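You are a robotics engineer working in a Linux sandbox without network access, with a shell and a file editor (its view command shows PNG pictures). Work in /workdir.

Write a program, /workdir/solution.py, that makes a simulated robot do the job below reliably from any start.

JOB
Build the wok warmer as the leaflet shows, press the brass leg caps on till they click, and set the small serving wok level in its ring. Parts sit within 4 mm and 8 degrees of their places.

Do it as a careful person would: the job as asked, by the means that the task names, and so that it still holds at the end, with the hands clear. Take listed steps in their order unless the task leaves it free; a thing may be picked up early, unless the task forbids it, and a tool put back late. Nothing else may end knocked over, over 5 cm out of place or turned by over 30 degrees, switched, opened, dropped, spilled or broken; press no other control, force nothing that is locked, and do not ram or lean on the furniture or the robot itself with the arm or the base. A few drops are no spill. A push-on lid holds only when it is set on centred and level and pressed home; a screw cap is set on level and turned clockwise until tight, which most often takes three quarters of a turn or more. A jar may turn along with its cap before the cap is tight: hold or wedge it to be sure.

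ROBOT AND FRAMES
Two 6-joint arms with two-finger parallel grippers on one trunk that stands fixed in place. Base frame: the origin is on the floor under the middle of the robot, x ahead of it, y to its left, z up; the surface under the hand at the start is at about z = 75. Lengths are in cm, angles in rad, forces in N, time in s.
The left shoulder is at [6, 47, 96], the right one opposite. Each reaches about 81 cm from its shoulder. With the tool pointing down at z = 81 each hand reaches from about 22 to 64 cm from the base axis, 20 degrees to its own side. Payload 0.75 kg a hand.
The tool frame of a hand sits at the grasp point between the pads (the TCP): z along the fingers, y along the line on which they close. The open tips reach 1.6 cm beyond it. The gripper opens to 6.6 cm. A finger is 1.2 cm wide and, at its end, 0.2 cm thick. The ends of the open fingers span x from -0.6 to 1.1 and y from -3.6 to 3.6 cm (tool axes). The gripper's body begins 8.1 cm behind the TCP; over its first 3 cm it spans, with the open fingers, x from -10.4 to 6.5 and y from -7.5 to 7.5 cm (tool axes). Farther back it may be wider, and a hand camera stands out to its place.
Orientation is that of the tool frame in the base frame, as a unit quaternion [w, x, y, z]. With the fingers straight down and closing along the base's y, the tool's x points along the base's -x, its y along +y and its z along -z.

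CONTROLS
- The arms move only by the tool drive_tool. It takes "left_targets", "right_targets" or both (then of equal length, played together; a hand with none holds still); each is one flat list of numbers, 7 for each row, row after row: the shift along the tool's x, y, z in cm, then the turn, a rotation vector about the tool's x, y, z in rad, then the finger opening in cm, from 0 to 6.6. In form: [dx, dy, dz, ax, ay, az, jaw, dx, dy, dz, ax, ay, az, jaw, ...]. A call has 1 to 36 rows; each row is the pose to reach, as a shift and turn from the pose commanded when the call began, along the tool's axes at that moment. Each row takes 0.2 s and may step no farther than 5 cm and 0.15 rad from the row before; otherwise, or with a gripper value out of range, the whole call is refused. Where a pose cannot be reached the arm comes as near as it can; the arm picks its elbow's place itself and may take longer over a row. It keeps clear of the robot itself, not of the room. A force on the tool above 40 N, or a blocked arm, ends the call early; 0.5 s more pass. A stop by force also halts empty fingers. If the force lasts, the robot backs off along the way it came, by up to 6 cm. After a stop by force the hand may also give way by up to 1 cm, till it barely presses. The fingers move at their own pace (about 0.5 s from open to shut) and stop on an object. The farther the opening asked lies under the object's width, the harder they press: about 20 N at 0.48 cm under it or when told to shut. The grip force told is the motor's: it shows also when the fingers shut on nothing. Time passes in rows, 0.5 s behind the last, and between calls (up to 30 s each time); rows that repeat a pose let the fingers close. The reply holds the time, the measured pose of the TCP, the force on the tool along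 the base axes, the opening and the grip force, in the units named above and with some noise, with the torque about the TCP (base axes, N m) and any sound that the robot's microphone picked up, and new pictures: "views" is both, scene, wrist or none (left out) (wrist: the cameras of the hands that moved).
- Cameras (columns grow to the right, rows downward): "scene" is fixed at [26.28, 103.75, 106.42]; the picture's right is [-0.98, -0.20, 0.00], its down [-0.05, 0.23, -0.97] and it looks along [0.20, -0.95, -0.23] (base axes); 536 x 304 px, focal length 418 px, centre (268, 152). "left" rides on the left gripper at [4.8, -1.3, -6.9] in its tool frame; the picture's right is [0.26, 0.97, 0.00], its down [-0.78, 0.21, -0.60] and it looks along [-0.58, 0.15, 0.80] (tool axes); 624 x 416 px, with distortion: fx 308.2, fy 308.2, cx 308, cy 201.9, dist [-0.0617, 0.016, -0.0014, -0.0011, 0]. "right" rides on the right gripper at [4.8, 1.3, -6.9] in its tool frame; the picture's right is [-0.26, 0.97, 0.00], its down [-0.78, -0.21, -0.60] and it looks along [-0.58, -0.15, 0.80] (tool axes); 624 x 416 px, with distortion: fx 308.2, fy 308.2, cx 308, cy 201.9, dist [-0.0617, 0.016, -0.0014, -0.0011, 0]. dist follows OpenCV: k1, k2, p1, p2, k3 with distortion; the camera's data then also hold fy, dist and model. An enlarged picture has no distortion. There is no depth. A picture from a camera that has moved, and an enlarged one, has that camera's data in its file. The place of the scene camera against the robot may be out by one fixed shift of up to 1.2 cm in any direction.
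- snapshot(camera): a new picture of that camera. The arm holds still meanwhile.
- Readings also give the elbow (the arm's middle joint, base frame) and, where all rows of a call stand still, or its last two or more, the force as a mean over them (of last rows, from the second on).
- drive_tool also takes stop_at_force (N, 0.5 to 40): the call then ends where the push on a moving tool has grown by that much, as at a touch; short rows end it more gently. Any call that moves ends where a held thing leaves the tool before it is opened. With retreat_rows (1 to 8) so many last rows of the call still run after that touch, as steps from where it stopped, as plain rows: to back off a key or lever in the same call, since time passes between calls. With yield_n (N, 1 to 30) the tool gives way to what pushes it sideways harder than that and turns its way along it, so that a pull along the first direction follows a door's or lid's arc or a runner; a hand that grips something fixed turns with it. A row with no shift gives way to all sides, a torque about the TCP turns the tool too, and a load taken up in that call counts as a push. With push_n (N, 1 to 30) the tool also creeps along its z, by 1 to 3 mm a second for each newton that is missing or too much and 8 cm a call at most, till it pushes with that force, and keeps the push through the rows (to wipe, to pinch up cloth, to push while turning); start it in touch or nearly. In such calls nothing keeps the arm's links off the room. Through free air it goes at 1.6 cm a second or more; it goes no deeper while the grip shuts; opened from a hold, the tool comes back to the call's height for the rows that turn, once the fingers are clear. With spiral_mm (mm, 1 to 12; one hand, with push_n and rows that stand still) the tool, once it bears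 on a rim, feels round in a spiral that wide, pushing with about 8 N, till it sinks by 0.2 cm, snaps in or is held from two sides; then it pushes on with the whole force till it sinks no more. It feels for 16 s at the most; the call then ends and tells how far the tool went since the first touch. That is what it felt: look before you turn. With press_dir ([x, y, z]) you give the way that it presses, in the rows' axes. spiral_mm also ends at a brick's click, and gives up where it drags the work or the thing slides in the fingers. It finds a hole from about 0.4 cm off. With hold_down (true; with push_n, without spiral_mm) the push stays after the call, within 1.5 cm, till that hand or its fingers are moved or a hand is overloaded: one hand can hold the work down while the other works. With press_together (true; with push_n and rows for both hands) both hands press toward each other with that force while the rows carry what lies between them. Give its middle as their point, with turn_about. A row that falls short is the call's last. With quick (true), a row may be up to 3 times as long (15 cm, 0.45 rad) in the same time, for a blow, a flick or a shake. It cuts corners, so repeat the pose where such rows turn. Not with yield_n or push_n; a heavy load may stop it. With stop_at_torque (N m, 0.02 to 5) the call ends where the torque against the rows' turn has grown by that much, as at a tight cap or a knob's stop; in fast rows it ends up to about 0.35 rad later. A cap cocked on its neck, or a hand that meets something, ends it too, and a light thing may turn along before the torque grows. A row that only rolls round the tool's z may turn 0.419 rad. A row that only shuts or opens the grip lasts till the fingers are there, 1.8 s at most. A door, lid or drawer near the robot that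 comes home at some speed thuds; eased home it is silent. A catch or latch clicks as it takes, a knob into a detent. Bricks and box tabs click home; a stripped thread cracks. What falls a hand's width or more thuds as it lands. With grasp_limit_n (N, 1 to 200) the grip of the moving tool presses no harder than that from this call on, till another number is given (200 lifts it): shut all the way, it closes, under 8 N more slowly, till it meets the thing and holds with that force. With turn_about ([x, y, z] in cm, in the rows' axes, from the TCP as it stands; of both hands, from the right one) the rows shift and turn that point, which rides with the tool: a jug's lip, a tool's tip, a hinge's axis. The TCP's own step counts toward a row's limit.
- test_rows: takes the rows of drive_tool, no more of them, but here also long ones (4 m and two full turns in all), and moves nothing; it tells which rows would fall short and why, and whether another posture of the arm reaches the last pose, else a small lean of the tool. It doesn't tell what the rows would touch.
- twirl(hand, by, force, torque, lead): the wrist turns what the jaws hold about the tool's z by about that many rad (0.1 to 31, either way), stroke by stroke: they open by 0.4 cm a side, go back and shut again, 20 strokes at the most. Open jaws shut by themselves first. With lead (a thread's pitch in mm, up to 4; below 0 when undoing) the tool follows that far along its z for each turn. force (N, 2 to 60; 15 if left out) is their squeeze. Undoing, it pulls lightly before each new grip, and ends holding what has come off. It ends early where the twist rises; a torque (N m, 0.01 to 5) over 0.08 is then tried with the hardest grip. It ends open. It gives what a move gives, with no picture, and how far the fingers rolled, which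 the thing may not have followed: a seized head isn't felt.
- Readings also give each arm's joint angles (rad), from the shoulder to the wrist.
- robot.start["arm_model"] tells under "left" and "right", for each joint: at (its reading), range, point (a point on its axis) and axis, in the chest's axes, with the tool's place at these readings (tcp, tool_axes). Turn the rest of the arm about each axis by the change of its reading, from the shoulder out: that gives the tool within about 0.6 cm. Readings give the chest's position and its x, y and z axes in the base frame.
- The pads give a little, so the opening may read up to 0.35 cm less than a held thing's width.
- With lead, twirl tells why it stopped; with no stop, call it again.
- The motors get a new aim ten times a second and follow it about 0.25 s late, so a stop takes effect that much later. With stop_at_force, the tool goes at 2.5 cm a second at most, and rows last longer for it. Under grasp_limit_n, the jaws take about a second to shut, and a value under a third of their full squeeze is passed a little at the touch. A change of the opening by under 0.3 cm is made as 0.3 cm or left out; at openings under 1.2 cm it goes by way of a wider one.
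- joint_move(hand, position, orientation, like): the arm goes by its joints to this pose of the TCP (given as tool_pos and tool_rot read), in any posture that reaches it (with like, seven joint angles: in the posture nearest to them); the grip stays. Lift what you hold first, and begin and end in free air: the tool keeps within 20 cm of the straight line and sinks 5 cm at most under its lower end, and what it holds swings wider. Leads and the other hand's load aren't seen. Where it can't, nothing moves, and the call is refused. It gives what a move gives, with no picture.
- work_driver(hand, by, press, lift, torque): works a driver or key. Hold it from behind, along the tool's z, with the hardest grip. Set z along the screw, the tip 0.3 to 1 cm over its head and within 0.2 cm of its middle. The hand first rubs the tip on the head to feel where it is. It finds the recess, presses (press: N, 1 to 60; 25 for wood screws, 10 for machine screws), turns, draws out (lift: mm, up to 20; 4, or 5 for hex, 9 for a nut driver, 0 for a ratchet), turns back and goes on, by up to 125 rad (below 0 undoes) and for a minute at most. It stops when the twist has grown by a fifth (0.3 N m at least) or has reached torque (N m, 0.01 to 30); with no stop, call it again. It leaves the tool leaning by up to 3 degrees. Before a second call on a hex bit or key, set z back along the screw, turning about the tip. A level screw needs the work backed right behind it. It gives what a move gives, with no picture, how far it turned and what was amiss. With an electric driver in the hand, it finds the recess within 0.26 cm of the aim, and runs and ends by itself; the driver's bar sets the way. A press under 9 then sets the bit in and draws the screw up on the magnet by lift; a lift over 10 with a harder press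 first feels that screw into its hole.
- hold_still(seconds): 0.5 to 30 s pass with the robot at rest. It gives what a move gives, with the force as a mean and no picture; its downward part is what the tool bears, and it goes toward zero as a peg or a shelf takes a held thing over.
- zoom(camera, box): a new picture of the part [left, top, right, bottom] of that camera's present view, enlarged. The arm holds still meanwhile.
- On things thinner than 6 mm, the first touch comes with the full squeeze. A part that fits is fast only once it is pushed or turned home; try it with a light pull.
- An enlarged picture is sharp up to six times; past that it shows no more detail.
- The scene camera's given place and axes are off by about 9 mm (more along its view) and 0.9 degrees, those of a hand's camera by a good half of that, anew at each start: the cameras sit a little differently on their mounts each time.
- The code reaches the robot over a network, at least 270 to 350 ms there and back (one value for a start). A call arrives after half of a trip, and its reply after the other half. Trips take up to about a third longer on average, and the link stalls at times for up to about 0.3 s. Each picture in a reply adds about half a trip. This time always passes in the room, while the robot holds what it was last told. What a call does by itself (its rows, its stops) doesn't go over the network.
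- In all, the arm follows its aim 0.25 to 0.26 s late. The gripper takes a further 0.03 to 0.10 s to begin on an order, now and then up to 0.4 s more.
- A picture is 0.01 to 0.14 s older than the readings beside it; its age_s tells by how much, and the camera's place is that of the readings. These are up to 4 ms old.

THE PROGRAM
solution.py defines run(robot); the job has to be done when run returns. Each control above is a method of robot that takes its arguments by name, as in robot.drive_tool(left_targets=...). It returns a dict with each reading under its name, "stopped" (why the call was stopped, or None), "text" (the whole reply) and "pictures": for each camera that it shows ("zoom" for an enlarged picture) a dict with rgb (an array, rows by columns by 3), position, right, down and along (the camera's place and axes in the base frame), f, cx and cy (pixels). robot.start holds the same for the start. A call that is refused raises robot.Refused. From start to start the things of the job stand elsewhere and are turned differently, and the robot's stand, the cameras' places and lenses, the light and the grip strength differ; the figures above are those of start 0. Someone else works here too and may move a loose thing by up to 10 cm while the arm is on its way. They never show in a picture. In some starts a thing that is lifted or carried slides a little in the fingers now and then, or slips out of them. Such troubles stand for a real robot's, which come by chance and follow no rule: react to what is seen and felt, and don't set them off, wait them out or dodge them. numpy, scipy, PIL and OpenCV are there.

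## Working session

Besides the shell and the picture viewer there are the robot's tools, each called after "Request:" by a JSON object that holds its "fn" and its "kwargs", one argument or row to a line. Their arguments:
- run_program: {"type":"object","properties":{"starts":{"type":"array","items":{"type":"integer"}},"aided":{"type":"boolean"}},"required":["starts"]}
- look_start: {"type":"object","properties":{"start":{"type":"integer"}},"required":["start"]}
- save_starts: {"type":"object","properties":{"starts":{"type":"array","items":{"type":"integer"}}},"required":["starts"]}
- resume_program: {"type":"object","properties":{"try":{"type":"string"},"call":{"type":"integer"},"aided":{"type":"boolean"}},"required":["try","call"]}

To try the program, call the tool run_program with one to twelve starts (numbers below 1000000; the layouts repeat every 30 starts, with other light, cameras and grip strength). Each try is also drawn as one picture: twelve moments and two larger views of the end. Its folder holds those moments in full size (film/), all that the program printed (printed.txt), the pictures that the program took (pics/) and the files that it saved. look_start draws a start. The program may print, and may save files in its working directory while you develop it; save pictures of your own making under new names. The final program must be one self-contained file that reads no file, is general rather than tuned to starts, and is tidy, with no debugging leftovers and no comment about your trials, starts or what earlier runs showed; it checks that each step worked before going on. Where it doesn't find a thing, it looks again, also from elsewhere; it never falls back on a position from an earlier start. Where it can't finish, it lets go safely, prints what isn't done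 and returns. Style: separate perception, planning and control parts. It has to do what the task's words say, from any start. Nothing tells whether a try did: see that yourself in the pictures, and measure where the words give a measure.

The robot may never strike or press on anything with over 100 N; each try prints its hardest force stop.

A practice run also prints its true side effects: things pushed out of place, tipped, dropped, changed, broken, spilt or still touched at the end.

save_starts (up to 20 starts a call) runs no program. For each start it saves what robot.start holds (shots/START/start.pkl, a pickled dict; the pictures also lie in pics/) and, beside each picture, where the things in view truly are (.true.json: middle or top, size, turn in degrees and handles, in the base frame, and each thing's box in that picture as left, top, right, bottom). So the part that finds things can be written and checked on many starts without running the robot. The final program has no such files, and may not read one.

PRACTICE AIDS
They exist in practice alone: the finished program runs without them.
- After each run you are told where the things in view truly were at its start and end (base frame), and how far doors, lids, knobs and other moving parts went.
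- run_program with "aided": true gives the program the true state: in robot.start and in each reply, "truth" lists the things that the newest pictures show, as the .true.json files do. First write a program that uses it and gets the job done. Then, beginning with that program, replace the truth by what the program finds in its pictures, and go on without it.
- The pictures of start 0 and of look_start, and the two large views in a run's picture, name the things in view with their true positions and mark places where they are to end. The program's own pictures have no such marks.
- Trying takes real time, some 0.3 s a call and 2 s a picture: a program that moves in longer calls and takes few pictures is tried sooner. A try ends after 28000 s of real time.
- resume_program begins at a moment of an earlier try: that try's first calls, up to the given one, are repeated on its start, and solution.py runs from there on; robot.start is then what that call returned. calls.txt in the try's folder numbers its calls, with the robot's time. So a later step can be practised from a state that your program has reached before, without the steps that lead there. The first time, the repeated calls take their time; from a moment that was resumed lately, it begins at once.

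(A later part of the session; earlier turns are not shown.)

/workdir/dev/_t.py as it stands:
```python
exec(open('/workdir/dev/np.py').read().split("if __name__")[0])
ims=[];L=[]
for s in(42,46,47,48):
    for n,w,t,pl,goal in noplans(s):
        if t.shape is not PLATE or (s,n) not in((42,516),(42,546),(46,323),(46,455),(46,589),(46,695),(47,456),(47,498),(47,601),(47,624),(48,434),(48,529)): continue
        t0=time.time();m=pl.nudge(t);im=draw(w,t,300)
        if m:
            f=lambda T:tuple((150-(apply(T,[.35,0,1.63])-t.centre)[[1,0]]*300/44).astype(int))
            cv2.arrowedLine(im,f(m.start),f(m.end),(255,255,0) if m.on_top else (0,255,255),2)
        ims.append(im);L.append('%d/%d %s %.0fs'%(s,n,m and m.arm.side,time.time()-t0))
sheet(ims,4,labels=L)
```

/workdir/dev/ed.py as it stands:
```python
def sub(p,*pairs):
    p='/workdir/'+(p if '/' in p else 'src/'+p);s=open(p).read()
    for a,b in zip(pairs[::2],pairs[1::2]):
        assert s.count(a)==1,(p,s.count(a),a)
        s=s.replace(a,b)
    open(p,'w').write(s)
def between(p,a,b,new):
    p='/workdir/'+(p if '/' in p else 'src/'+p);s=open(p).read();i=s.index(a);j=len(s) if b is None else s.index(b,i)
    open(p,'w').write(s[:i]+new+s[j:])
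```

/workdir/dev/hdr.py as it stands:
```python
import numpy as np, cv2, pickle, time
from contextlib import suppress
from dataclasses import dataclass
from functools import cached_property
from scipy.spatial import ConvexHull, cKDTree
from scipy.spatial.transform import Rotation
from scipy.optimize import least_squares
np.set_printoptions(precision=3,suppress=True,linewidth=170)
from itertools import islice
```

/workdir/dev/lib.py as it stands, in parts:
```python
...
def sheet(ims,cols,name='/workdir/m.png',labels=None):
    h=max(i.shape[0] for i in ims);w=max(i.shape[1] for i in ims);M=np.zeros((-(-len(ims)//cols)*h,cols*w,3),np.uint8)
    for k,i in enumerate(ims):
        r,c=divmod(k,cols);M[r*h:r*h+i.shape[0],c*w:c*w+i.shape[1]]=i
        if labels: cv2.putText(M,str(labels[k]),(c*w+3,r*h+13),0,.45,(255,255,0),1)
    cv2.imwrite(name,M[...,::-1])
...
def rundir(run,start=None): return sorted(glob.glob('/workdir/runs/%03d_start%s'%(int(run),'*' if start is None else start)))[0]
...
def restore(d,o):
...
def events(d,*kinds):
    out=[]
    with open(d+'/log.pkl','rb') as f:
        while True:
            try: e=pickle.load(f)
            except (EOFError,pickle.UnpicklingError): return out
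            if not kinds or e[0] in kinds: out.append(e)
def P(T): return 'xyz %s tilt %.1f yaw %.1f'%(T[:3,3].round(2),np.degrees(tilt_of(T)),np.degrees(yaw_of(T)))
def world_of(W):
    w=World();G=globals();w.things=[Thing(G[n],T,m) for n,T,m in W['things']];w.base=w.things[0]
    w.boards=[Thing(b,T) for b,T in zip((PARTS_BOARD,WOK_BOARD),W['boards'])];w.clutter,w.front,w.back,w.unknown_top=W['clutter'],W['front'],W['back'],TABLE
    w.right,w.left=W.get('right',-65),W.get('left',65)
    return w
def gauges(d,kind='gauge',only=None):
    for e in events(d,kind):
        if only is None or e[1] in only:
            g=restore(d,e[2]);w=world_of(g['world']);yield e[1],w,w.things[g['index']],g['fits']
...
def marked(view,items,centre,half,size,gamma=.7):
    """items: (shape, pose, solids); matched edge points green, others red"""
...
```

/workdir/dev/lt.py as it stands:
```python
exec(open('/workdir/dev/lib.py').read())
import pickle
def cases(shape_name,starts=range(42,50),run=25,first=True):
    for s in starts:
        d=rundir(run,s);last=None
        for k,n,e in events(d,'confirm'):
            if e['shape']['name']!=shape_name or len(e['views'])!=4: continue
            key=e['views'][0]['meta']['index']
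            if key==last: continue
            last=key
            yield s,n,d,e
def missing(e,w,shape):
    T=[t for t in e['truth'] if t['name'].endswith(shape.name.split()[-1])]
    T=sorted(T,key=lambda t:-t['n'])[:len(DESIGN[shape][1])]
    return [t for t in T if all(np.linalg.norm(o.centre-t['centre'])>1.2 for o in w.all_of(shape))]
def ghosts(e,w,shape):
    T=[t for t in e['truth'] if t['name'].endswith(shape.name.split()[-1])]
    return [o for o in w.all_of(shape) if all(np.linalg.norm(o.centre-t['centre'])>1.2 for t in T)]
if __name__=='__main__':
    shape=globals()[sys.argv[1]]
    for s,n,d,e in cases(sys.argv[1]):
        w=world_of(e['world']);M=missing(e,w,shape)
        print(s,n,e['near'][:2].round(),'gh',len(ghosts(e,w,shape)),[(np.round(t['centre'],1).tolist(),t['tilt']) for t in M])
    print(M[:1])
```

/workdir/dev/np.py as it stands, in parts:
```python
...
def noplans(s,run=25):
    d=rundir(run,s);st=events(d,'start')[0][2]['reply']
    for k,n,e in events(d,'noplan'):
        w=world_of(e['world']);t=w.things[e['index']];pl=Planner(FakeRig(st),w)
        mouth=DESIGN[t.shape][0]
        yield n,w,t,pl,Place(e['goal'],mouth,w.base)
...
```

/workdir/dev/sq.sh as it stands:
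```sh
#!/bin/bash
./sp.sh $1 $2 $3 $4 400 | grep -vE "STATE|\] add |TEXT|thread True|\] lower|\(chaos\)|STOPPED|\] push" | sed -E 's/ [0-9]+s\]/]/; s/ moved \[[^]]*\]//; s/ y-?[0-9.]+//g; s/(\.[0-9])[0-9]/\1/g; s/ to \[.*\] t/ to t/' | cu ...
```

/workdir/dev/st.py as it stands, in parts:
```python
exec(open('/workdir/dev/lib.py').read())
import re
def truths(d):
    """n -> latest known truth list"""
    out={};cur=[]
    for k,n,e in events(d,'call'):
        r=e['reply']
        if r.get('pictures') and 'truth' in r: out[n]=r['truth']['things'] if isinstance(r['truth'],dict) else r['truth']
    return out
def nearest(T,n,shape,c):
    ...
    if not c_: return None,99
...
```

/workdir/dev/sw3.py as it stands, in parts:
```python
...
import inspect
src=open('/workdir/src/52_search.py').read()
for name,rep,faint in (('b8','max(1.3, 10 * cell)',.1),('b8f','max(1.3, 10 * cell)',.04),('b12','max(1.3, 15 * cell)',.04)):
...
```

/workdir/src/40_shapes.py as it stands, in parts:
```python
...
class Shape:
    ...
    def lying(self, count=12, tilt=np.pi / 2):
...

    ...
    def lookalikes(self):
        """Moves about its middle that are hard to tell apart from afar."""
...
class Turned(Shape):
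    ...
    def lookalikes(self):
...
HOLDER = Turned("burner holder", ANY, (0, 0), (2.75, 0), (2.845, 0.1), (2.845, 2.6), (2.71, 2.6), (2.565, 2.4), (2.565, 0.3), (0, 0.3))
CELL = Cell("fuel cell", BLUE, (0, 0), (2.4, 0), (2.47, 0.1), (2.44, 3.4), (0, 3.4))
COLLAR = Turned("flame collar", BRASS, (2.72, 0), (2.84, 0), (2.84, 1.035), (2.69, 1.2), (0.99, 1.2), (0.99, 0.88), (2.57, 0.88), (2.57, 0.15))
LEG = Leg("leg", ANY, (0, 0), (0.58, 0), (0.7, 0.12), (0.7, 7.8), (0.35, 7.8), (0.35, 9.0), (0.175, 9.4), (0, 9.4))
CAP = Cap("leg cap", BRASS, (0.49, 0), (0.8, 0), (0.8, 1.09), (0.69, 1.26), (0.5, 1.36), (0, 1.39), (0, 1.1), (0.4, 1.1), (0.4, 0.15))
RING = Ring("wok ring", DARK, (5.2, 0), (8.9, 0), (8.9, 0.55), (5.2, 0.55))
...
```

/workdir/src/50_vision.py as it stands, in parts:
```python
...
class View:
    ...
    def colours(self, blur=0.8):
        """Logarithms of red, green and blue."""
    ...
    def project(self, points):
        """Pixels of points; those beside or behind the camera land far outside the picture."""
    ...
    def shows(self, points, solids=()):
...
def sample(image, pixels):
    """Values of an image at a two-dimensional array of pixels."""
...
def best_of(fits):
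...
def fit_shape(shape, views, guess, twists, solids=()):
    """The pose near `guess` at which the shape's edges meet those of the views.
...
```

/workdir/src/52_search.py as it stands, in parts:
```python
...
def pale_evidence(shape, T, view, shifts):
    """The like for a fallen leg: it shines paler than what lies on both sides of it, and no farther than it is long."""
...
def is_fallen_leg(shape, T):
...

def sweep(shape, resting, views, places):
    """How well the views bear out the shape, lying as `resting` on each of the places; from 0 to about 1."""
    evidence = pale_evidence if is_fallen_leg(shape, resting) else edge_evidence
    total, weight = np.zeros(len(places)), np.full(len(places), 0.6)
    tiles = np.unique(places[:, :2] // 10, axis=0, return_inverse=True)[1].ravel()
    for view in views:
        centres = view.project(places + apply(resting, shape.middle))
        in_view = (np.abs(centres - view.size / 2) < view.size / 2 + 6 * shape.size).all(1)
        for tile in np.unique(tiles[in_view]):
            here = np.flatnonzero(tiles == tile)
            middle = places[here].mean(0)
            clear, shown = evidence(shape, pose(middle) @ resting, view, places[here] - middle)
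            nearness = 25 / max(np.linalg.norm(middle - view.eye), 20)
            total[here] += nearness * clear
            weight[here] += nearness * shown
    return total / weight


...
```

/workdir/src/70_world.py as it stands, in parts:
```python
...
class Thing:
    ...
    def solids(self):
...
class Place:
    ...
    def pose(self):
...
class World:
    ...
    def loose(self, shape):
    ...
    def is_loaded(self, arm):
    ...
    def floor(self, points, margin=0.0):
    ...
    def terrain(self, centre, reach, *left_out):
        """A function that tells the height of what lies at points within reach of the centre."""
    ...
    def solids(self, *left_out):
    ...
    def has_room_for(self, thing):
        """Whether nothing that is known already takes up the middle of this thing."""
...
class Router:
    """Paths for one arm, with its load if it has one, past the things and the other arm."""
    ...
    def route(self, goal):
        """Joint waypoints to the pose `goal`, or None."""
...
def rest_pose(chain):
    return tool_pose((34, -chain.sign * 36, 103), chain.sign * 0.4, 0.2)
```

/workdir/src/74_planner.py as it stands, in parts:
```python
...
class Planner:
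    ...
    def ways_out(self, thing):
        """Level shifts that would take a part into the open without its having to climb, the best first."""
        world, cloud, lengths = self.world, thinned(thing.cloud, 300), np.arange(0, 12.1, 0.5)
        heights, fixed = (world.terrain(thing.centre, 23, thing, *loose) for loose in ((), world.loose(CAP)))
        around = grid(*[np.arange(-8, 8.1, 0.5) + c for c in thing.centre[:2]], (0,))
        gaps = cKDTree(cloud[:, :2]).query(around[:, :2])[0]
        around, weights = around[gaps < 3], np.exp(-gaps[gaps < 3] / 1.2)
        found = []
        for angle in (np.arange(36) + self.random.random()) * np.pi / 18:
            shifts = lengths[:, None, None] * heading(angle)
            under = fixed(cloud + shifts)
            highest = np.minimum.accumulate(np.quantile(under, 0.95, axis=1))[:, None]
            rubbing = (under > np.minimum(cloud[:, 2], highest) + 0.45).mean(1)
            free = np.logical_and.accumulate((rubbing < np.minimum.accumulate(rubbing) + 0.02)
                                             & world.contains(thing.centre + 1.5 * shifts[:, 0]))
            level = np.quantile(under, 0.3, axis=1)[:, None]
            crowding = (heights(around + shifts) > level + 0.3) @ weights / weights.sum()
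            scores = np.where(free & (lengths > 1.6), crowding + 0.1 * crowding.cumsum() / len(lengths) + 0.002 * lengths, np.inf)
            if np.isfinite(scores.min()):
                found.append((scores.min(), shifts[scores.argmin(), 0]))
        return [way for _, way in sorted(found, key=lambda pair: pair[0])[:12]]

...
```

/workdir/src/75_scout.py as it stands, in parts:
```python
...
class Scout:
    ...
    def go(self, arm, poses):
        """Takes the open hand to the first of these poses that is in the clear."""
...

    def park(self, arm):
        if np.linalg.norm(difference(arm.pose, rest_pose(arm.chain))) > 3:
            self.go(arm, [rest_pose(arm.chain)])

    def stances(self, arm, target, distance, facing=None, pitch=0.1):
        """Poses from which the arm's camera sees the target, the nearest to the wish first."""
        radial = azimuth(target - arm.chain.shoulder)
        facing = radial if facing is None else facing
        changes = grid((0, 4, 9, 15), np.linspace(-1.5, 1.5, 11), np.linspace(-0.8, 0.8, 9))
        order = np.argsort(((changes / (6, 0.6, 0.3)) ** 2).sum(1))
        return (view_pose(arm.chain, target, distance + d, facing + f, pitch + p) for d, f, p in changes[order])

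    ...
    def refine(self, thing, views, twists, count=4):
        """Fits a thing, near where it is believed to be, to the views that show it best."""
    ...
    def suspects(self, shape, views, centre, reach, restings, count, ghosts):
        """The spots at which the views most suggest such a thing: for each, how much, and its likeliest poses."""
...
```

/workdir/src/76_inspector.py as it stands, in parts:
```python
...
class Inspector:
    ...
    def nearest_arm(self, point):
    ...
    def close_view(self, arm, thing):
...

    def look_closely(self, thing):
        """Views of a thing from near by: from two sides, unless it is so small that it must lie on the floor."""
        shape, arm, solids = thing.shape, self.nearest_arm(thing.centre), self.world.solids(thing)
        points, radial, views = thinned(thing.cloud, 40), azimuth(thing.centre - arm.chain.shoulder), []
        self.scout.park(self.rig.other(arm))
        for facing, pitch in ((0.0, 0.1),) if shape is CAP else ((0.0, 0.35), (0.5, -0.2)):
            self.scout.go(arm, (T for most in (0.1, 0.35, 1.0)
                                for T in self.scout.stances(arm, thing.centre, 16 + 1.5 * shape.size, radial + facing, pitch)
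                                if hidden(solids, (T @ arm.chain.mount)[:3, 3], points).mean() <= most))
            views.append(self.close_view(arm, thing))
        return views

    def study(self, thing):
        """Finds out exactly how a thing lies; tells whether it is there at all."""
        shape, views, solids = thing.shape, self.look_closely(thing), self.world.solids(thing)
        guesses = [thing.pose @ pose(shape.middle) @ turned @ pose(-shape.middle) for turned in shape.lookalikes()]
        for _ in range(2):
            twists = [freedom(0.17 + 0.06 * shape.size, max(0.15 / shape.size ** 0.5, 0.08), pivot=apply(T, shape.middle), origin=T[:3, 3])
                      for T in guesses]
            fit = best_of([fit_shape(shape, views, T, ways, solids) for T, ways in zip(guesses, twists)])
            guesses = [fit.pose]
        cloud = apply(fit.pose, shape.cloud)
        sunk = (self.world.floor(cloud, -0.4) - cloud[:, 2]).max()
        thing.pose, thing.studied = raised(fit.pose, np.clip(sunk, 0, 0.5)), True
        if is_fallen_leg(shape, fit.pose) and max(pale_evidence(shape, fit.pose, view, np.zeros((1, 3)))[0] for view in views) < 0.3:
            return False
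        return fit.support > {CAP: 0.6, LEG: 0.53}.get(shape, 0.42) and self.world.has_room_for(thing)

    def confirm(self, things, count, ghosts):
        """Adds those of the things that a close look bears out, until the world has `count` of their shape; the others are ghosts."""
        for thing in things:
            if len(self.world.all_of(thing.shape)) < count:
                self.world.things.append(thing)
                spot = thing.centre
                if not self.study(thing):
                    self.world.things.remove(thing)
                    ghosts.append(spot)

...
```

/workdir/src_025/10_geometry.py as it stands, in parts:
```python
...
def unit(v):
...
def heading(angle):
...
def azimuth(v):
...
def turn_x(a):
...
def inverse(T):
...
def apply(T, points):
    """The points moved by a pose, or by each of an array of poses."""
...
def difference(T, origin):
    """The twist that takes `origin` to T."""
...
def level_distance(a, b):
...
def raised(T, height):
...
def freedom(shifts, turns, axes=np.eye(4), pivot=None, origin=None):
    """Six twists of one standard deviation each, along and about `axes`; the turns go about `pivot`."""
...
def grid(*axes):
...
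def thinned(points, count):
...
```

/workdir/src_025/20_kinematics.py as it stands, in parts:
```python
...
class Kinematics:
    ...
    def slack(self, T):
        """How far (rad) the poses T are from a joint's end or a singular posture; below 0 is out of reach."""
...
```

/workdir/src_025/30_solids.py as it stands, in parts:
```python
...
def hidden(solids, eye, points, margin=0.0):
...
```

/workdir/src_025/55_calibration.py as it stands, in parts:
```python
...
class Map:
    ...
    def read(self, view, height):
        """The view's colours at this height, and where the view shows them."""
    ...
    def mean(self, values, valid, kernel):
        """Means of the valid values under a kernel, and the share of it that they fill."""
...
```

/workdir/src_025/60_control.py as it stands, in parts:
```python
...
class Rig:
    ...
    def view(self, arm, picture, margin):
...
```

View /workdir/m.png

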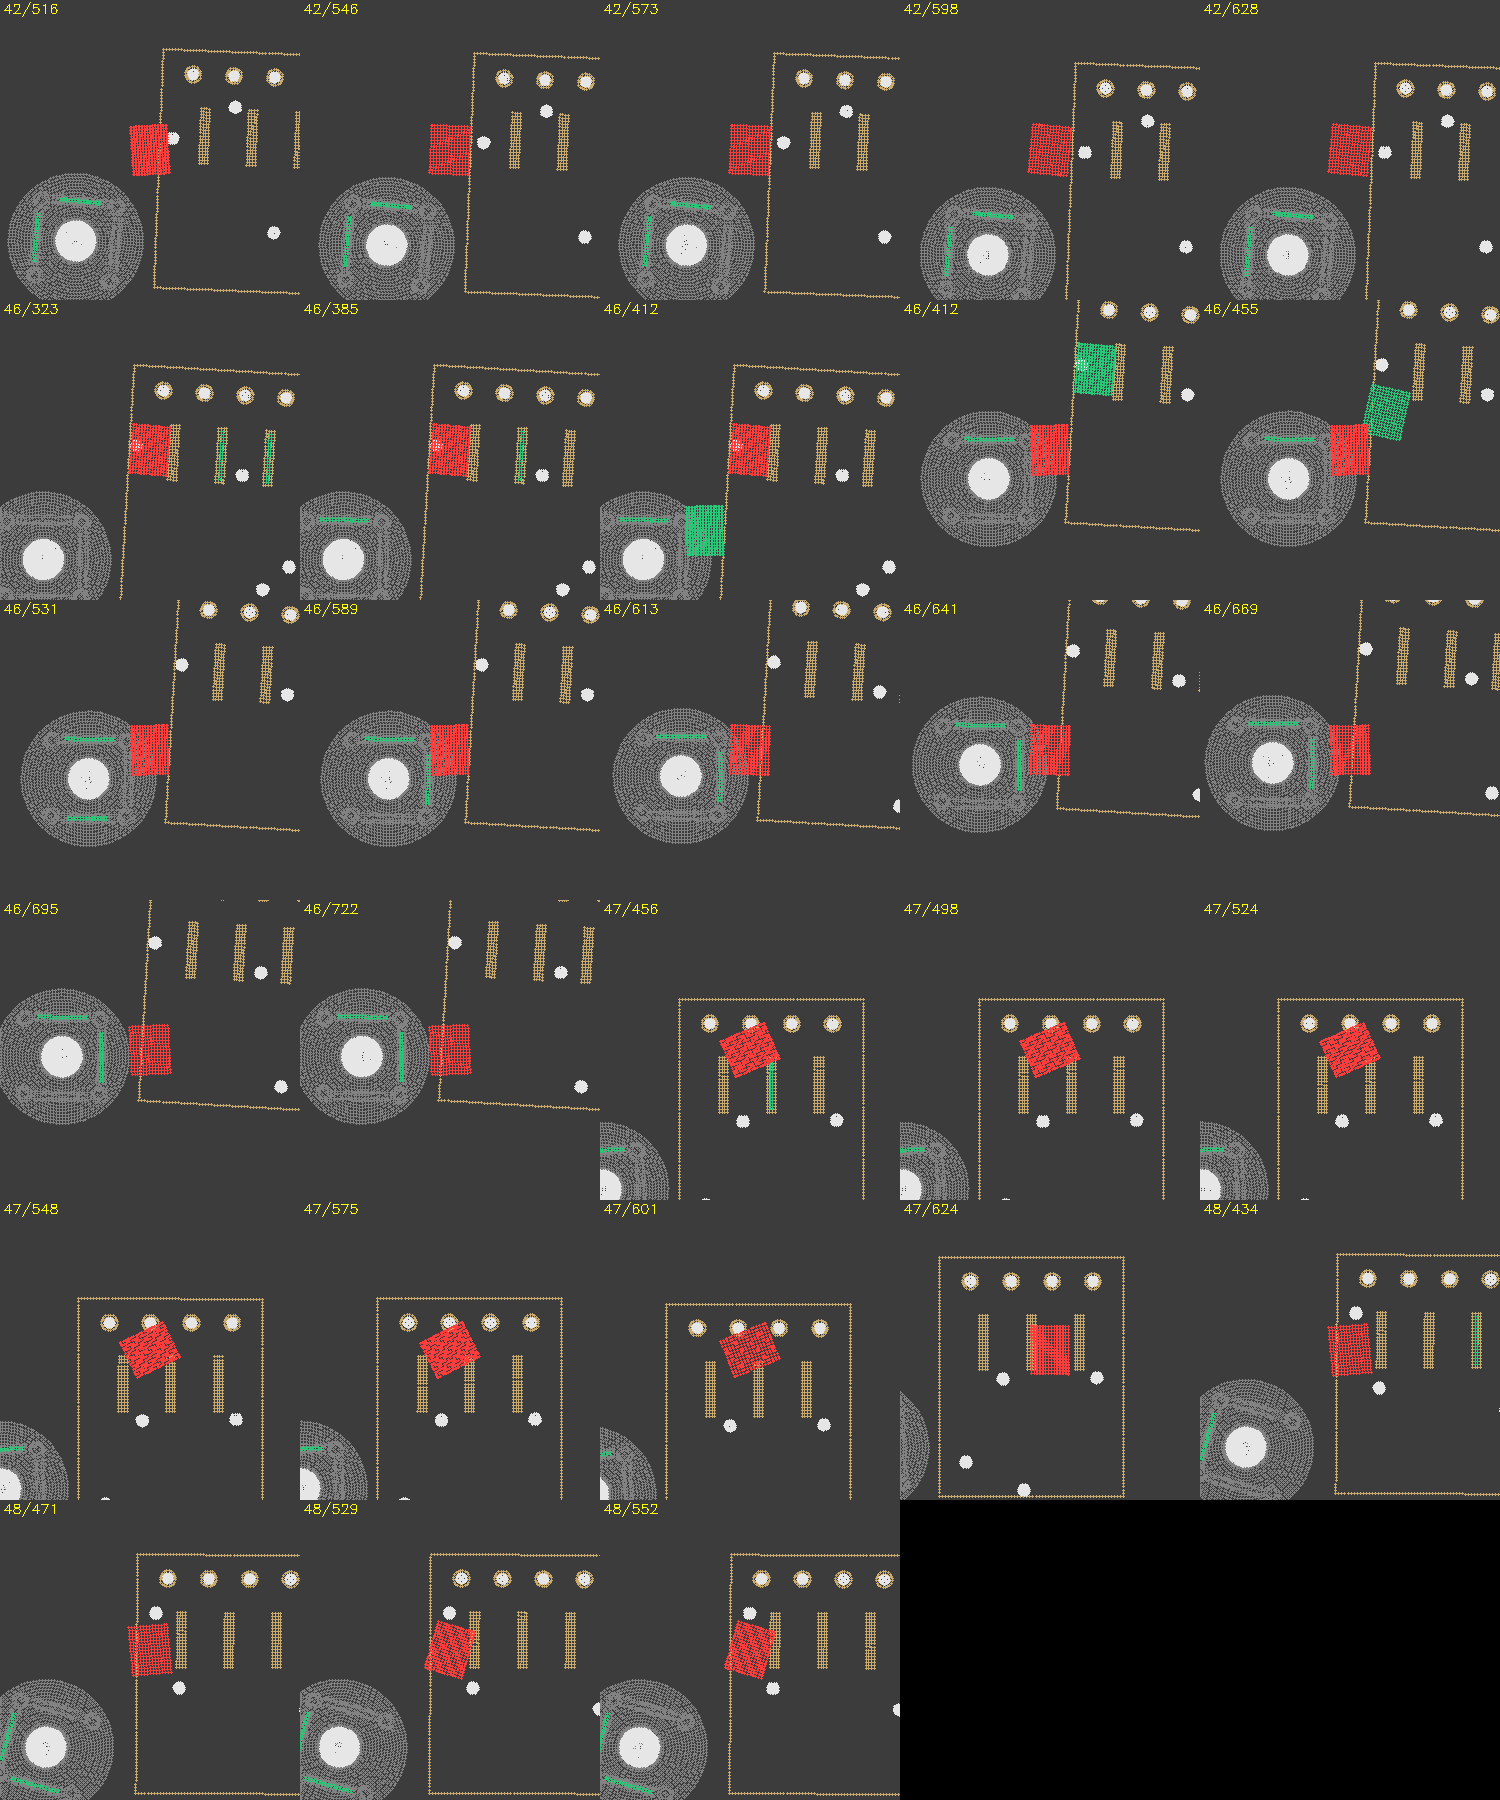

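```bash
cd /workdir/dev; sed -i '1s/.*/exec(open("\/workdir\/dev\/np.py").read().rsplit("\\nif __name__",1)[0])/' _t.py; python _t.py && echo OK
```

```text
OK
```

View /workdir/m.png

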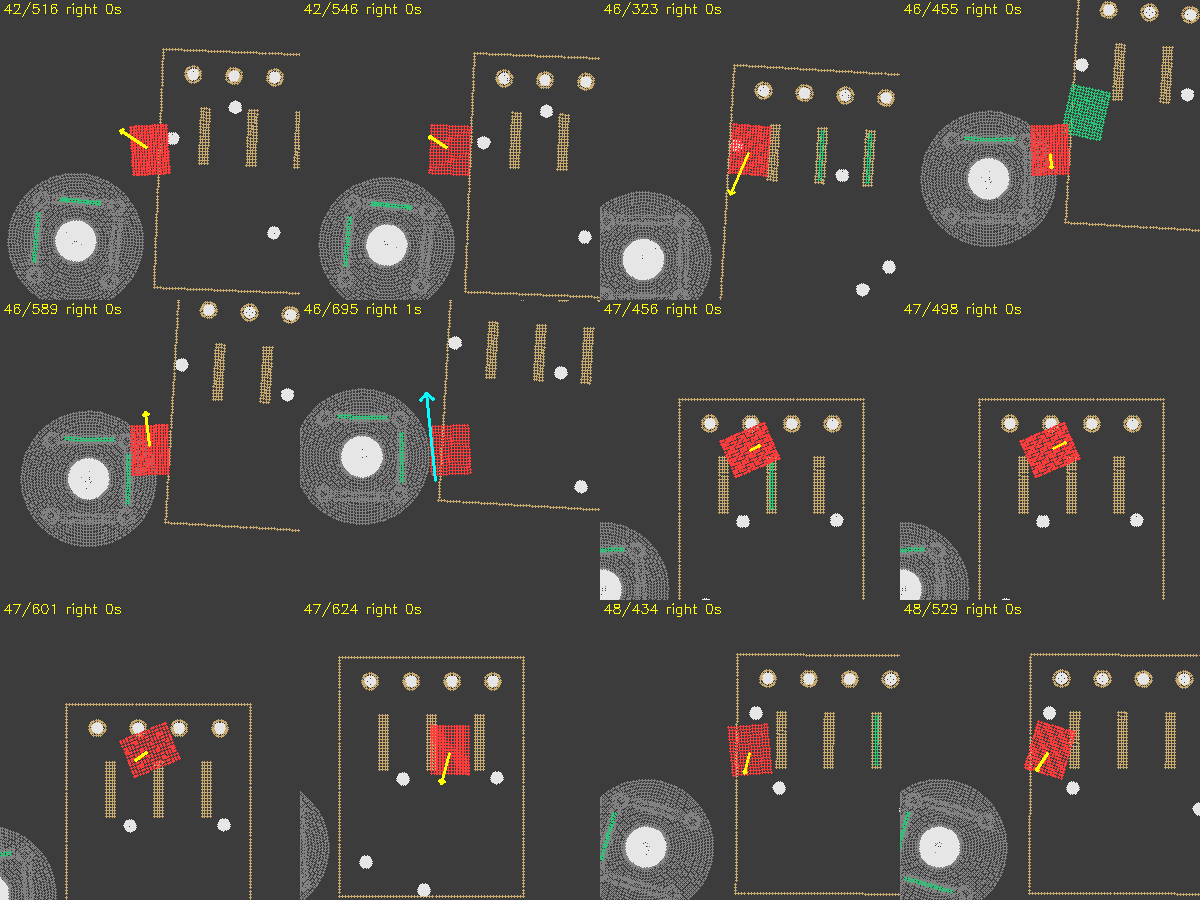

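```bash
cd /workdir/dev; cat > _u.py <<'E'
exec(open("/workdir/dev/np.py").read().rsplit("\nif __name__",1)[0])
np.set_printoptions(precision=2,suppress=True,linewidth=200)
for s in(47,48):
    for n,w,t,pl,goal in noplans(s):
        if (s,n) not in((47,601),(47,624),(48,434)): continue
        print(s,n,np.array(pl.ways_out(t))[:5,:2].round(1).tolist())
        cloud=thinned(t.cloud,300);lengths=np.arange(0,12.1,1);fixed=w.terrain(t.centre,23,t,*w.loose(CAP))
        under=fixed(cloud+lengths[:,None,None]*heading(np.pi))
        highest=np.minimum.accumulate(np.quantile(under,.95,axis=1))[:,None]
        print(highest.T[0],(under>np.minimum(cloud[:,2],highest)+.45).mean(1))
E
python _u.py
```

```text
47 601 [[-1.2, 1.6], [-1.4, 1.4], [0.1, 2.0], [-0.6, 1.9], [-0.9, 1.8]]
[76.08 76.08 76.08 76.08 76.08 76.08 76.08 76.08 76.08 76.08 76.08 76.08 75.9 ] [0.05 0.08 0.1  0.13 0.16 0.19 0.19 0.19 0.16 0.13 0.11 0.08 0.04]
47 624 [[-4.4, 1.1], [-3.7, 1.6], [-4.0, 0.3], [-2.9, 1.9], [-3.5, -0.4]]
[77.1 77.1 77.1 77.1 77.1 75.9 75.9 75.9 75.9 75.9 75.9 75.9 75.9] [0.   0.   0.   0.   0.   0.03 0.02 0.   0.   0.   0.   0.   0.  ]
48 434 [[-2.9, 0.7], [-6.5, 0.4], [-11.9, -1.3], [1.9, 7.8], [-11.5, -3.4]]
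[75.9 75.9 75.9 75.9 75.9 75.9 75.9 75.9 75.9 75.9 75.9 75.9 75.9] [0. 0. 0. 0. 0. 0. 0. 0. 0. 0. 0. 0. 0.]
```

```bash
cd /workdir/dev; cat > _e.py <<'E'
from ed import *
sub('74_planner.py','np.minimum.accumulate(np.quantile(under, 0.95, axis=1))[:, None]','np.minimum.accumulate(under.max(1))[:, None]',
'crowding + 0.1 * crowding.cumsum() / len(lengths) + 0.002 * lengths','crowding + 0.002 * crowding.cumsum() + 0.0007 * lengths',
'level = np.quantile(under, 0.3, axis=1)[:, None]','level = np.quantile(under, 0.2, axis=1)[:, None]')
E
python _e.py; sed -i 's/^sheet(ims,4,labels=L)/print(L)/; s/^        ims.append(im).*/        L.append((s,n,m and (m.end-m.start)[:2,3].round(1).tolist(),m and m.on_top))/' _t.py; python _t.py; ./sq.sh 25 42 470 500 170
```

```text
[(42, 516, [2.5, 3.8], True), (42, 546, [1.7, 2.5], True), (46, 323, [-8.7, 2.1], True), (46, 455, [8.2, 2.4], True), (46, 589, [7.2, 2.1], True), (46, 695, [12.8, 1.4], False), (47, 456, [0.6, -1.9], True), (47, 498, [-11.5, -3.4], True), (47, 601, [-11.5, -3.4], True), (47, 624, [-9.4, -1.1], True), (48, 434, [-11.9, -1.3], True), (48, 529, [-12.0, 0.8], True)]
[476] gauge 0.7 off place [-0.1 -0.1 1.5 -0.9 -0.7 -0.3]
[484] gauge 0.7 off place [0.0 -0.0 0.4 0.1 -0.2 -0.0]
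[485] seat True hand off [0.0 -0.1 0.0 0.1 -0.3 -0.0] force [-1.5 -4.3 6.1]
[488] TAKE wind plate left [41.2 1.4 79.5] t89.8 pitch 60/30 cost 10.2 to t0.0
[488] TROUBLE the right arm finds no way
[488] TAKE wind plate left [41.2 1.4 79.5] t89.8 pitch 60/30 cost 10.6 to t0.0
[488] TROUBLE the right arm finds no way
[488] TAKE wind plate left [41.2 1.4 79.5] t89.8 pitch 60/30 cost 11.3 to t0.0
[488] TROUBLE the right arm finds no way
[488] TAKE wind plate left [41.2 1.4 79.5] t89.8 pitch 60/30 cost 10.1 to t0.0
[488] TROUBLE the right arm finds no way
[488] TAKE wind plate left [41.2 1.4 79.5] t89.8 pitch 60/30 cost 10.7 to t0.0
[488] TROUBLE the right arm finds no way
[488] RESULT FAILED wind plate the right arm finds no way
[490] TAKE wind plate right [51. -13.9 75.9 ] t0.0 pitch 20/20 cost 1.9 to t0.0
[493] inspect 0.8 [51.0 -13.8 75.7] t0.2 TRUE d[0.6 0.3 -0.1] t0
[500] clasp width 0.1 off [-0.1 0.0 -0.0 -0.0 0.0 0. ]
```

```bash
cd /workdir/dev; cat > _e.py <<'E'
from ed import *
between('75_scout.py','    def park(self','    def stances(self','''    def park(self, arm):
        """Takes a hand out of the way; the other one first, if that bars its path and is empty."""
        other = self.rig.other(arm)
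        if is_parked(arm):
            return
        if not (is_parked(other) or self.world.is_loaded(other) or Router(self.world, arm).route(rest_pose(arm.chain))):
            self.go(other, [rest_pose(other.chain)])
        self.go(arm, [rest_pose(arm.chain)])

''')
sub('70_world.py','''chain.sign * 0.4, 0.2)''','''chain.sign * 0.4, 0.2)


def is_parked(arm):
    return np.linalg.norm(difference(arm.pose, rest_pose(arm.chain))) < 3''')
E
python _e.py; ./sq.sh 25 45 165 300 130 | grep -v "^\[[0-9]*\] search"; echo; ./sq.sh 25 47 120 215 130 | head -30
```

```text
[167] inspect 0.7 [42.0 -22.5 75.9] t0.6 TRUE d[-0.4 0.1 0.1] t0
[174] clasp width 5.6 off [0.0 -0.0 0.0 0.0 0.1 -0.1]
[178] CHAOS drop at row 4 hand [38.0, -2.7, 81.8]
[180] FIND burner holder [39.0 -9.3 80.4] 1
[190] study 0.7 [41.1 -10.3 79.5] t160.4 TRUE d[-0.4 0. 0.2] t19
[190] transfer detour
[190] TAKE burner holder right [41.1 -10.3 79.5] t160.4 pitch 41/30 cost 28.9 to t90.0
[193] inspect 0.5 [41.0 -10.3 79.5] t159.7 TRUE d[-0.5 0. 0.2] t19
[200] clasp width 5.5 off [-0.0 -0.1 0.0 -0.4 0.1 0.1]
[211] TAKE burner holder right [42.6 -27.6 78.8] t89.8 pitch 61/30 cost 4.0 to t0.0
[214] inspect 0.2 [42.6 -27.6 78.8] t89.8 TRUE d[-1.1 -0.5 0.2] t90
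[214] TROUBLE the burner holder is not where it was
[214] FIND burner holder [41.9 -26.4 78.8] 1
[224] study 0.5 [43.4 -27.1 78.8] t92.4 TRUE d[-0.3 -0. 0.1] t90
[224] TAKE burner holder right [43.4 -27.1 78.8] t92.4 pitch 54/40 cost 4.4 to t0.0
[227] inspect 0.3 [43.4 -27.1 78.8] t92.4 TRUE d[-0.3 -0. 0.1] t90
[227] TROUBLE the burner holder is not where it was
[227] FIND burner holder [42.7 -26.0 78.8] 1
[237] study 0.6 [43.2 -27.1 79.0] t90.8 TRUE d[-0.5 0. 0.3] t90
[237] TAKE burner holder right [43.2 -27.1 79.0] t90.8 pitch 62/30 cost 4.2 to t0.0
[240] inspect 0.3 [43.2 -27.1 79.0] t90.8 TRUE d[-0.5 0. 0.3] t90
[240] TROUBLE the burner holder is not where it was
[240] FIND burner holder [42.5 -25.9 79.0] 1
[250] study 0.6 [43.1 -27.1 79.3 ] t91.1 TRUE d[-0.5 -0. 0.6] t90
[250] TAKE burner holder right [43.1 -27.1 79.3 ] t91.1 pitch 53/40 cost 4.0 to t0.0
[253] inspect 0.2 [43.1 -27.1 79.3 ] t91.1 TRUE d[-0.5 -0. 0.6] t90
[253] TROUBLE the burner holder is not where it was
[253] FIND burner holder [42.5 -26.0 79.2] 1
[263] study 0.7 [43.2 -27.1 79.0] t90.7 TRUE d[-0.5 0. 0.3] t90
[263] TAKE burner holder right [43.2 -27.1 79.0] t90.7 pitch 43/50 cost 4.4 to t0.0
[266] inspect 0.4 [43.3 -27.1 78.7] t90.2 TRUE d[-0.3 0. 0.1] t90
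[273] clasp width 5.6 off [-0. 0.0 -0.0 -0.2 0.0 0.3]
[279] gauge 0.4 0.4 0.4 off place [0.0 -0.1 2.8 -1.2 0.0 0. ]
[288] gauge 0.4 0.4 0.4 off place [0.1 0.0 1.2 1.2 0.4 -0. ]
[296] gauge 0.3 0.3 0.3 off place [0.0 0.0 0.2 0.8 -0.4 0. ]
[296] TROUBLE the burner holder can't be made out in the hand
[296] RESULT FAILED burner holder the burner holder can't be made out in the hand
[298] AGAIN to t90.2

[123] TAKE burner holder right [46.7 -9.3 75.8] t1.0 pitch 10/10 cost 1.8 to t0.0
[127] inspect 0.7 [46.7 -9.3 75.9] t0.3 TRUE d[1.1 -0.4 0.1] t0
[133] clasp width 5.5 off [0.1 0.0 -0.0 -0.1 -0.0 -0.3]
[139] gauge 0.7 off place [-0.3 -0.0 3.2 -0.6 -0.0 -0. ]
[148] gauge 0.7 off place [-0.1 -0.0 0.9 -0.1 0.4 0. ]
[156] gauge 0.7 off place [-0.0 -0.0 0.0 -0.0 0.3 0. ]
[157] seat True hand off [0.0 0.0 0.0 0.2 0.1 -0. ] force [1.6 3.6 6.3]
[162] gauge 0.7 off place [0.0 0.1 0.0 0.0 -0.0 0. ]
[162] TAKE fuel cell right [40.9 -21.9 75.9] t0.7 pitch 10/10 cost 1.8 to t0.0
[165] inspect 0.7 [40.9 -22.0 75.8] t0.8 TRUE d[1. -0.4 -0. ] t0
[172] clasp width 4.8 off [0. -0.0 0.0 -0.4 -0.0 -0.0]
[178] gauge 0.7 off place [-0.1 0.1 4.7 0.3 -0.0 0. ]
[187] gauge 0.6 0.6 0.6 off place [0.1 0.0 2.5 0.3 -0.5 0. ]
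[195] gauge 0.6 0.6 0.6 off place [0.0 0.1 1.7 0.4 -0.7 0. ]
[196] seat True hand off [-0.0 -0.1 0.0 -0.1 0.0 0. ] force [-2.5 -3.8 3.2]
[201] gauge 0.6 off place [-0.0 -0.1 0.0 0.1 -0.1 0. ]
[201] TAKE flame collar right [36.0 -30.9 75.9 ] t0.4 pitch 0/0 cost 2.6 to t0.0
[204] inspect 0.6 [36.0 -30.9 75.9] t0.3 TRUE d[0.9 -0.3 0.1] t0
[211] clasp width 5.6 off [0.0 0.1 0.0 0.4 -0.5 -0.2]
```

```bash
cd /workdir/dev; cat > _t.py <<'E'
exec(open('/workdir/dev/st.py').read().split("if __name__")[0])
d=rundir(25,47);T=truths(d);last=None
for n in T:
    for t in T[n]:
        if 'holder' in t['name'] and (last is None or np.linalg.norm(np.subtract(t['centre'],last))>.6): last=t['centre'];print(n,last,t['tilt'],end='; ')
d=rundir(25,45);ims=[];L=[]
for kind in('study','inspect'):
  for n,w,t,F in gauges(d,kind):
    if n not in(190,193,224,227): continue
    f=F[0];v=f['views'][0];T0=f['pose'];c=apply(T0,HOLDER.middle);T1=T0@pose(HOLDER.middle)@turn_x(np.pi)@pose(-HOLDER.middle)
    g=fit_shape(HOLDER,[v],T1,freedom(.3,.1,pivot=c,origin=T1[:3,3]),w.solids(t))
    ims+=[marked(v,[(HOLDER,T0,w.solids(t))],c,5,300),marked(v,[(HOLDER,g.pose,w.solids(t))],c,5,300)];L+=['%d %.2f'%(n,f['support']),'flip %.2f'%g.support]
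sheet(ims,4,labels=L)
E
python _t.py && echo OK
```

```text
3 [45.7, -9.0, 77.2] 0; 138 [34.8, 3.2, 80.5] 1; 145 [35.0, 3.2, 78.3] 0; 155 [35.0, 3.2, 77.3] 0; 922 [36.0, 4.5, 79.0] 73; 1259 [35.5, 3.9, 78.9] 87; OK
```

View /workdir/m.png

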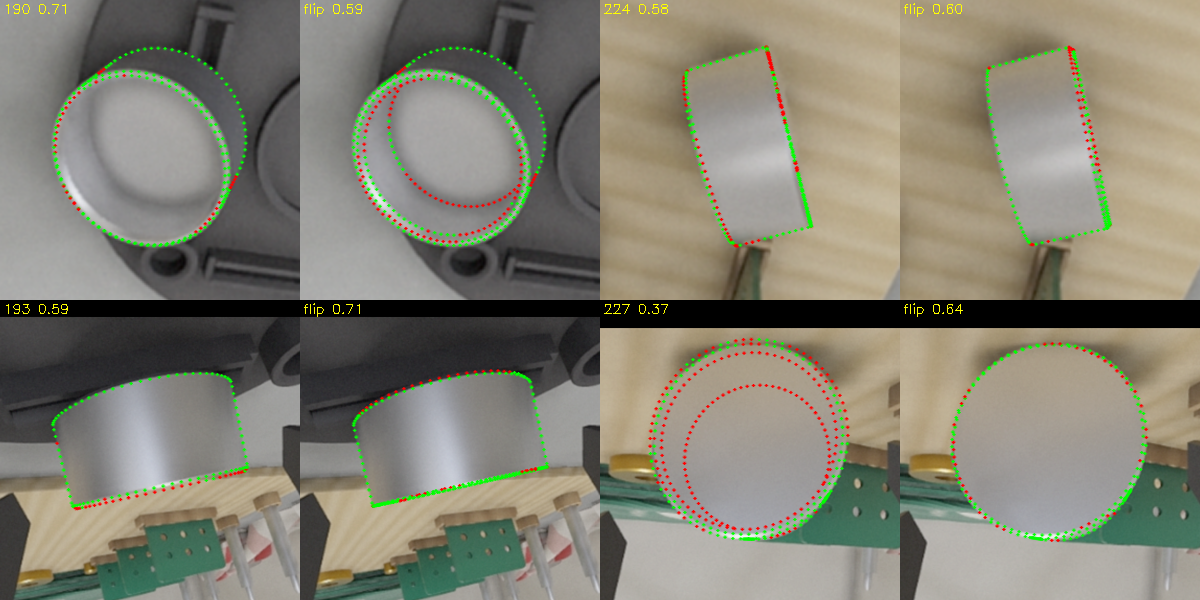

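```bash
cd /workdir/dev; cat > _t.py <<'E'
exec(open('/workdir/dev/lib.py').read())
def unev(view,T):
    xy=grid(*[np.linspace(-2.3,2.3,17)]*2,(0,));xy=xy[level_distance(xy,(0,0))<2.3];P=apply(T,xy);ok=view.shows(P)
    x,y,_=xy[ok].T;A=np.array([x**i*y**j for i in range(3) for j in range(3-i)]).T
    b=sample(view.colours(1.6),view.project(P[ok])[None])[0].mean(1)
    return np.std(b-A@np.linalg.lstsq(A,b,rcond=None)[0])
for run,S in((25,(45,)),(24,range(30,42))):
  for s in S:
    for kind in('study','inspect'):
      for n,w,t,F in gauges(rundir(run,s),kind):
        if t.shape is not HOLDER: continue
        f=F[0];v=f['views'][0];T=f['pose']
        if apply(inverse(T),v.eye)[2]>1.3: T=T@pose(HOLDER.middle)@turn_x(np.pi)@pose(-HOLDER.middle)
        print('%d/%d %.2f %.3f'%(s,n,-unit(apply(inverse(T),v.eye))[2],unev(v,T)),end=' | ')
E
python _t.py
```

```text
45/190 0.85 0.085 | 45/224 0.00 0.031 | 45/237 0.00 0.028 | 45/250 0.00 0.021 | 45/263 0.00 0.030 | 45/167 0.93 0.075 | 45/193 -0.01 0.037 | 45/214 0.95 0.032 | 45/227 0.95 0.015 | 45/240 0.98 0.033 | 45/253 0.89 0.012 | 45/266 0.84 0.009 | 30/120 0.81 0.102 | 30/129 0.83 0.098 | 30/139 0.83 0.102 | 30/149 0.83 0.099 | 31/188 0.86 0.118 | 32/145 0.71 0.083 | 33/140 0.74 0.139 | 34/171 0.89 0.075 | 34/197 0.90 0.081 | 34/141 0.72 0.088 | 34/151 0.72 0.090 | 34/174 0.69 0.083 | 34/200 0.71 0.074 | 35/171 0.93 0.096 | 36/120 0.84 0.103 | 37/140 0.84 0.103 | 38/200 0.94 0.106 | 39/149 0.83 0.100 | 40/193 0.81 0.127 | 41/171 0.82 0.091 | 
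```

```bash
cd /workdir/dev; cat > _e.py <<'E'
from ed import *
sub('52_search.py','''def sweep(''','''def unevenness(view, T, radius):
    """How far the brightness of a round face at T departs from a smooth shading; 0 if the view hardly shows its underside."""
    local = grid(*[np.linspace(-radius, radius, 17)] * 2, (0,))
    local = local[(level_distance(local, (0, 0)) < radius) & view.shows(apply(T, local))]
    if len(local) < 80 or unit(view.eye - T[:3, 3]) @ T[:3, 2] > -0.4:
        return 0.0
    terms = np.array([local[:, 0] ** i * local[:, 1] ** j for i in range(3) for j in range(3 - i)]).T
    brightness = sample(view.colours(1.6), view.project(apply(T, local))[None])[0].mean(1)
    return np.std(brightness - terms @ np.linalg.lstsq(terms, brightness, rcond=None)[0])


def is_belied(shape, T, views):
    """Whether the faces of a shape at T look other than they should, however well its edges fit."""
    if is_fallen_leg(shape, T):
        return max(pale_evidence(shape, T, view, np.zeros((1, 3)))[0] for view in views) < 0.3
    return shape is HOLDER and max(unevenness(view, T, 2.3) for view in views) > 0.053


def sweep(''')
between('76_inspector.py','    def look_closely(self','    def confirm(self','''    def look_closely(self, thing):
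        """Views of a thing from near by: from two sides, unless it is so small that it must lie on the floor."""
        shape, arm, solids = thing.shape, self.nearest_arm(thing.centre), self.world.solids(thing)
        points, radial, views = thinned(thing.cloud, 40), azimuth(thing.centre - arm.chain.shoulder), []

        def flaw(T):
            eye = (T @ arm.chain.mount)[:3, 3]
            side_on = shape in (HOLDER, CELL, COLLAR) and abs(unit(eye - thing.centre) @ thing.pose[:3, 2]) < 0.55
            return max(hidden(solids, eye, points).mean(), 0.5 * side_on)

        self.scout.park(self.rig.other(arm))
        for facing, pitch in ((0.0, 0.1),) if shape is CAP else ((0.0, 0.35), (0.5, -0.2)):
            wish = thing.centre, 16 + 1.5 * shape.size, radial + facing, pitch
            self.scout.go(arm, (T for most in (0.1, 0.35, 1.0) for T in self.scout.stances(arm, *wish)
                                if arm.chain.slack(T) > 0 and flaw(T) <= most))
            views.append(self.close_view(arm, thing))
        return views

    def study(self, thing):
        """Finds out exactly how a thing lies; tells whether it is there at all."""
        shape, views, solids = thing.shape, self.look_closely(thing), self.world.solids(thing)
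        doubt = 0.17 + 0.06 * shape.size, max(0.15 / shape.size ** 0.5, 0.08)
        guesses = [thing.pose @ pose(shape.middle) @ turned @ pose(-shape.middle) for turned in shape.lookalikes()]
        for _ in range(2):
            fits = [fit_shape(shape, views, T, freedom(*doubt, pivot=apply(T, shape.middle), origin=T[:3, 3]), solids) for T in guesses]
            fits = [fit for fit in fits if not is_belied(shape, fit.pose, views)]
            if not fits:
                return False
            fit = best_of(fits)
            guesses = [fit.pose]
        cloud = apply(fit.pose, shape.cloud)
        sunk = (self.world.floor(cloud, -0.4) - cloud[:, 2]).max()
        thing.pose, thing.studied = raised(fit.pose, np.clip(sunk, 0, 0.5)), True
        return fit.support > {CAP: 0.6, LEG: 0.53}.get(shape, 0.42) and self.world.has_room_for(thing)

''')
E
python _e.py; ./sq.sh 25 45 770 815 130 | grep -v "^\[[0-9]*\] search"; python pv.py 25 45 806,808,810,812 2
```

```text
[773] clasp width 3.6 off [-0.1 0.0 -0.0 0.0 0.0 -0.1]
[777] CHAOS drop at row 5 hand [33.4, 12.6, 91.9]
[779] FIND wok ring [38.2 15.6 91.1] 1
[789] study 0.8 [37.6 18.9 77.2] t0.1 TRUE d[-0.4 0.1 0.1] t0
[789] TAKE wok ring left [37.6 18.9 77.2] t0.1 pitch 0/0 cost 1.7 to t0.0
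[792] inspect 0.8 [37.6 18.9 77.2] t0.3 TRUE d[-0.4 0. 0.1] t0
[797] clasp width 3.6 off [-0.0 -0.0 0.0 -0.5 0.1 0.3]
[800] TROUBLE the left arm did not arrive (stopped in row 9 (left hand): the held thing left the tool; the commanded pose is now t
[802] FIND wok ring [38.5 5.1 91.9] 1
```

View /workdir/m.png

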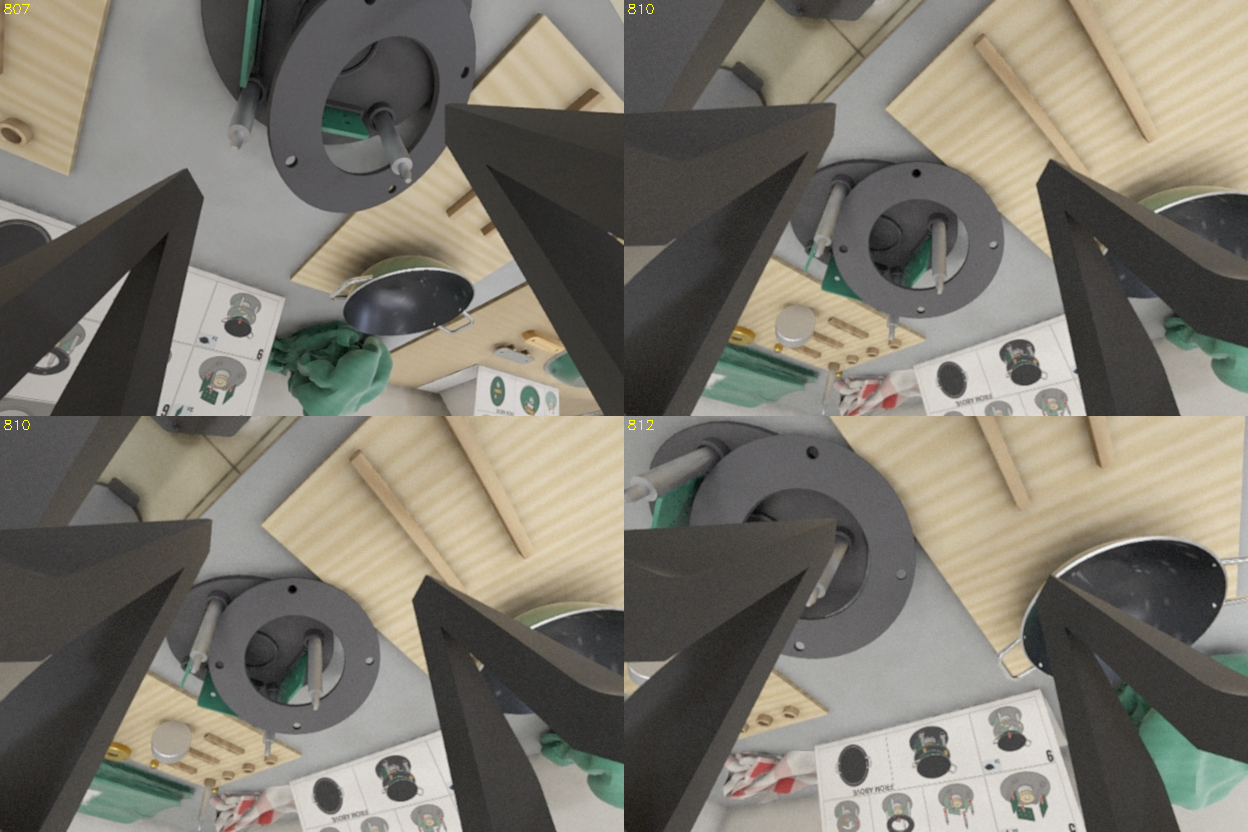

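```bash
cd /workdir/dev; cat > _t.py <<'E'
exec(open('/workdir/dev/lt.py').read().rsplit("\nif __name__",1)[0])
import time
class S(Scout):
    def __init__(s,w): s.world=w
d=rundir(25,45)
E=[(n,e) for k,n,e in events(d,'confirm') if e['shape']['name']=='RING' and n in(812,832,872)]
for n,e in E[::2]:
    w=world_of(e['world']);V=restore(d,e['views']);sc=S(w);M=missing(e,w,RING);print(n,len(V),[(t['centre'],t['tilt']) for t in M])
    R=RING.lying(8,.2)+RING.lying(14,.4)+RING.lying(20,.6)+RING.lying(24,.8)+RING.lying(24,1.1)
    t0=time.time()
    for score,poses in sc.suspects(RING,V,[39,5],14,R,4,[]):
        f=best_of([sc.refine(Thing(RING,T),V,freedom(.8,.12,pivot=apply(T,RING.middle),origin=T[:3,3])) for T in poses[:4]])
        g=sc.refine(Thing(RING,f.pose),V,freedom(.4,.06))
        print('  %.2f'%score,P(poses[0]),'| %.2f %.2f'%(f.support,g.support),P(g.pose),'%.0fs'%(time.time()-t0))
E
python _t.py
```

```text
812 4 [([40.4, 1.9, 79.7], 24)]
832 13 [([40.4, 1.9, 79.7], 24)]
872 13 [([40.4, 1.9, 79.7], 24)]
```

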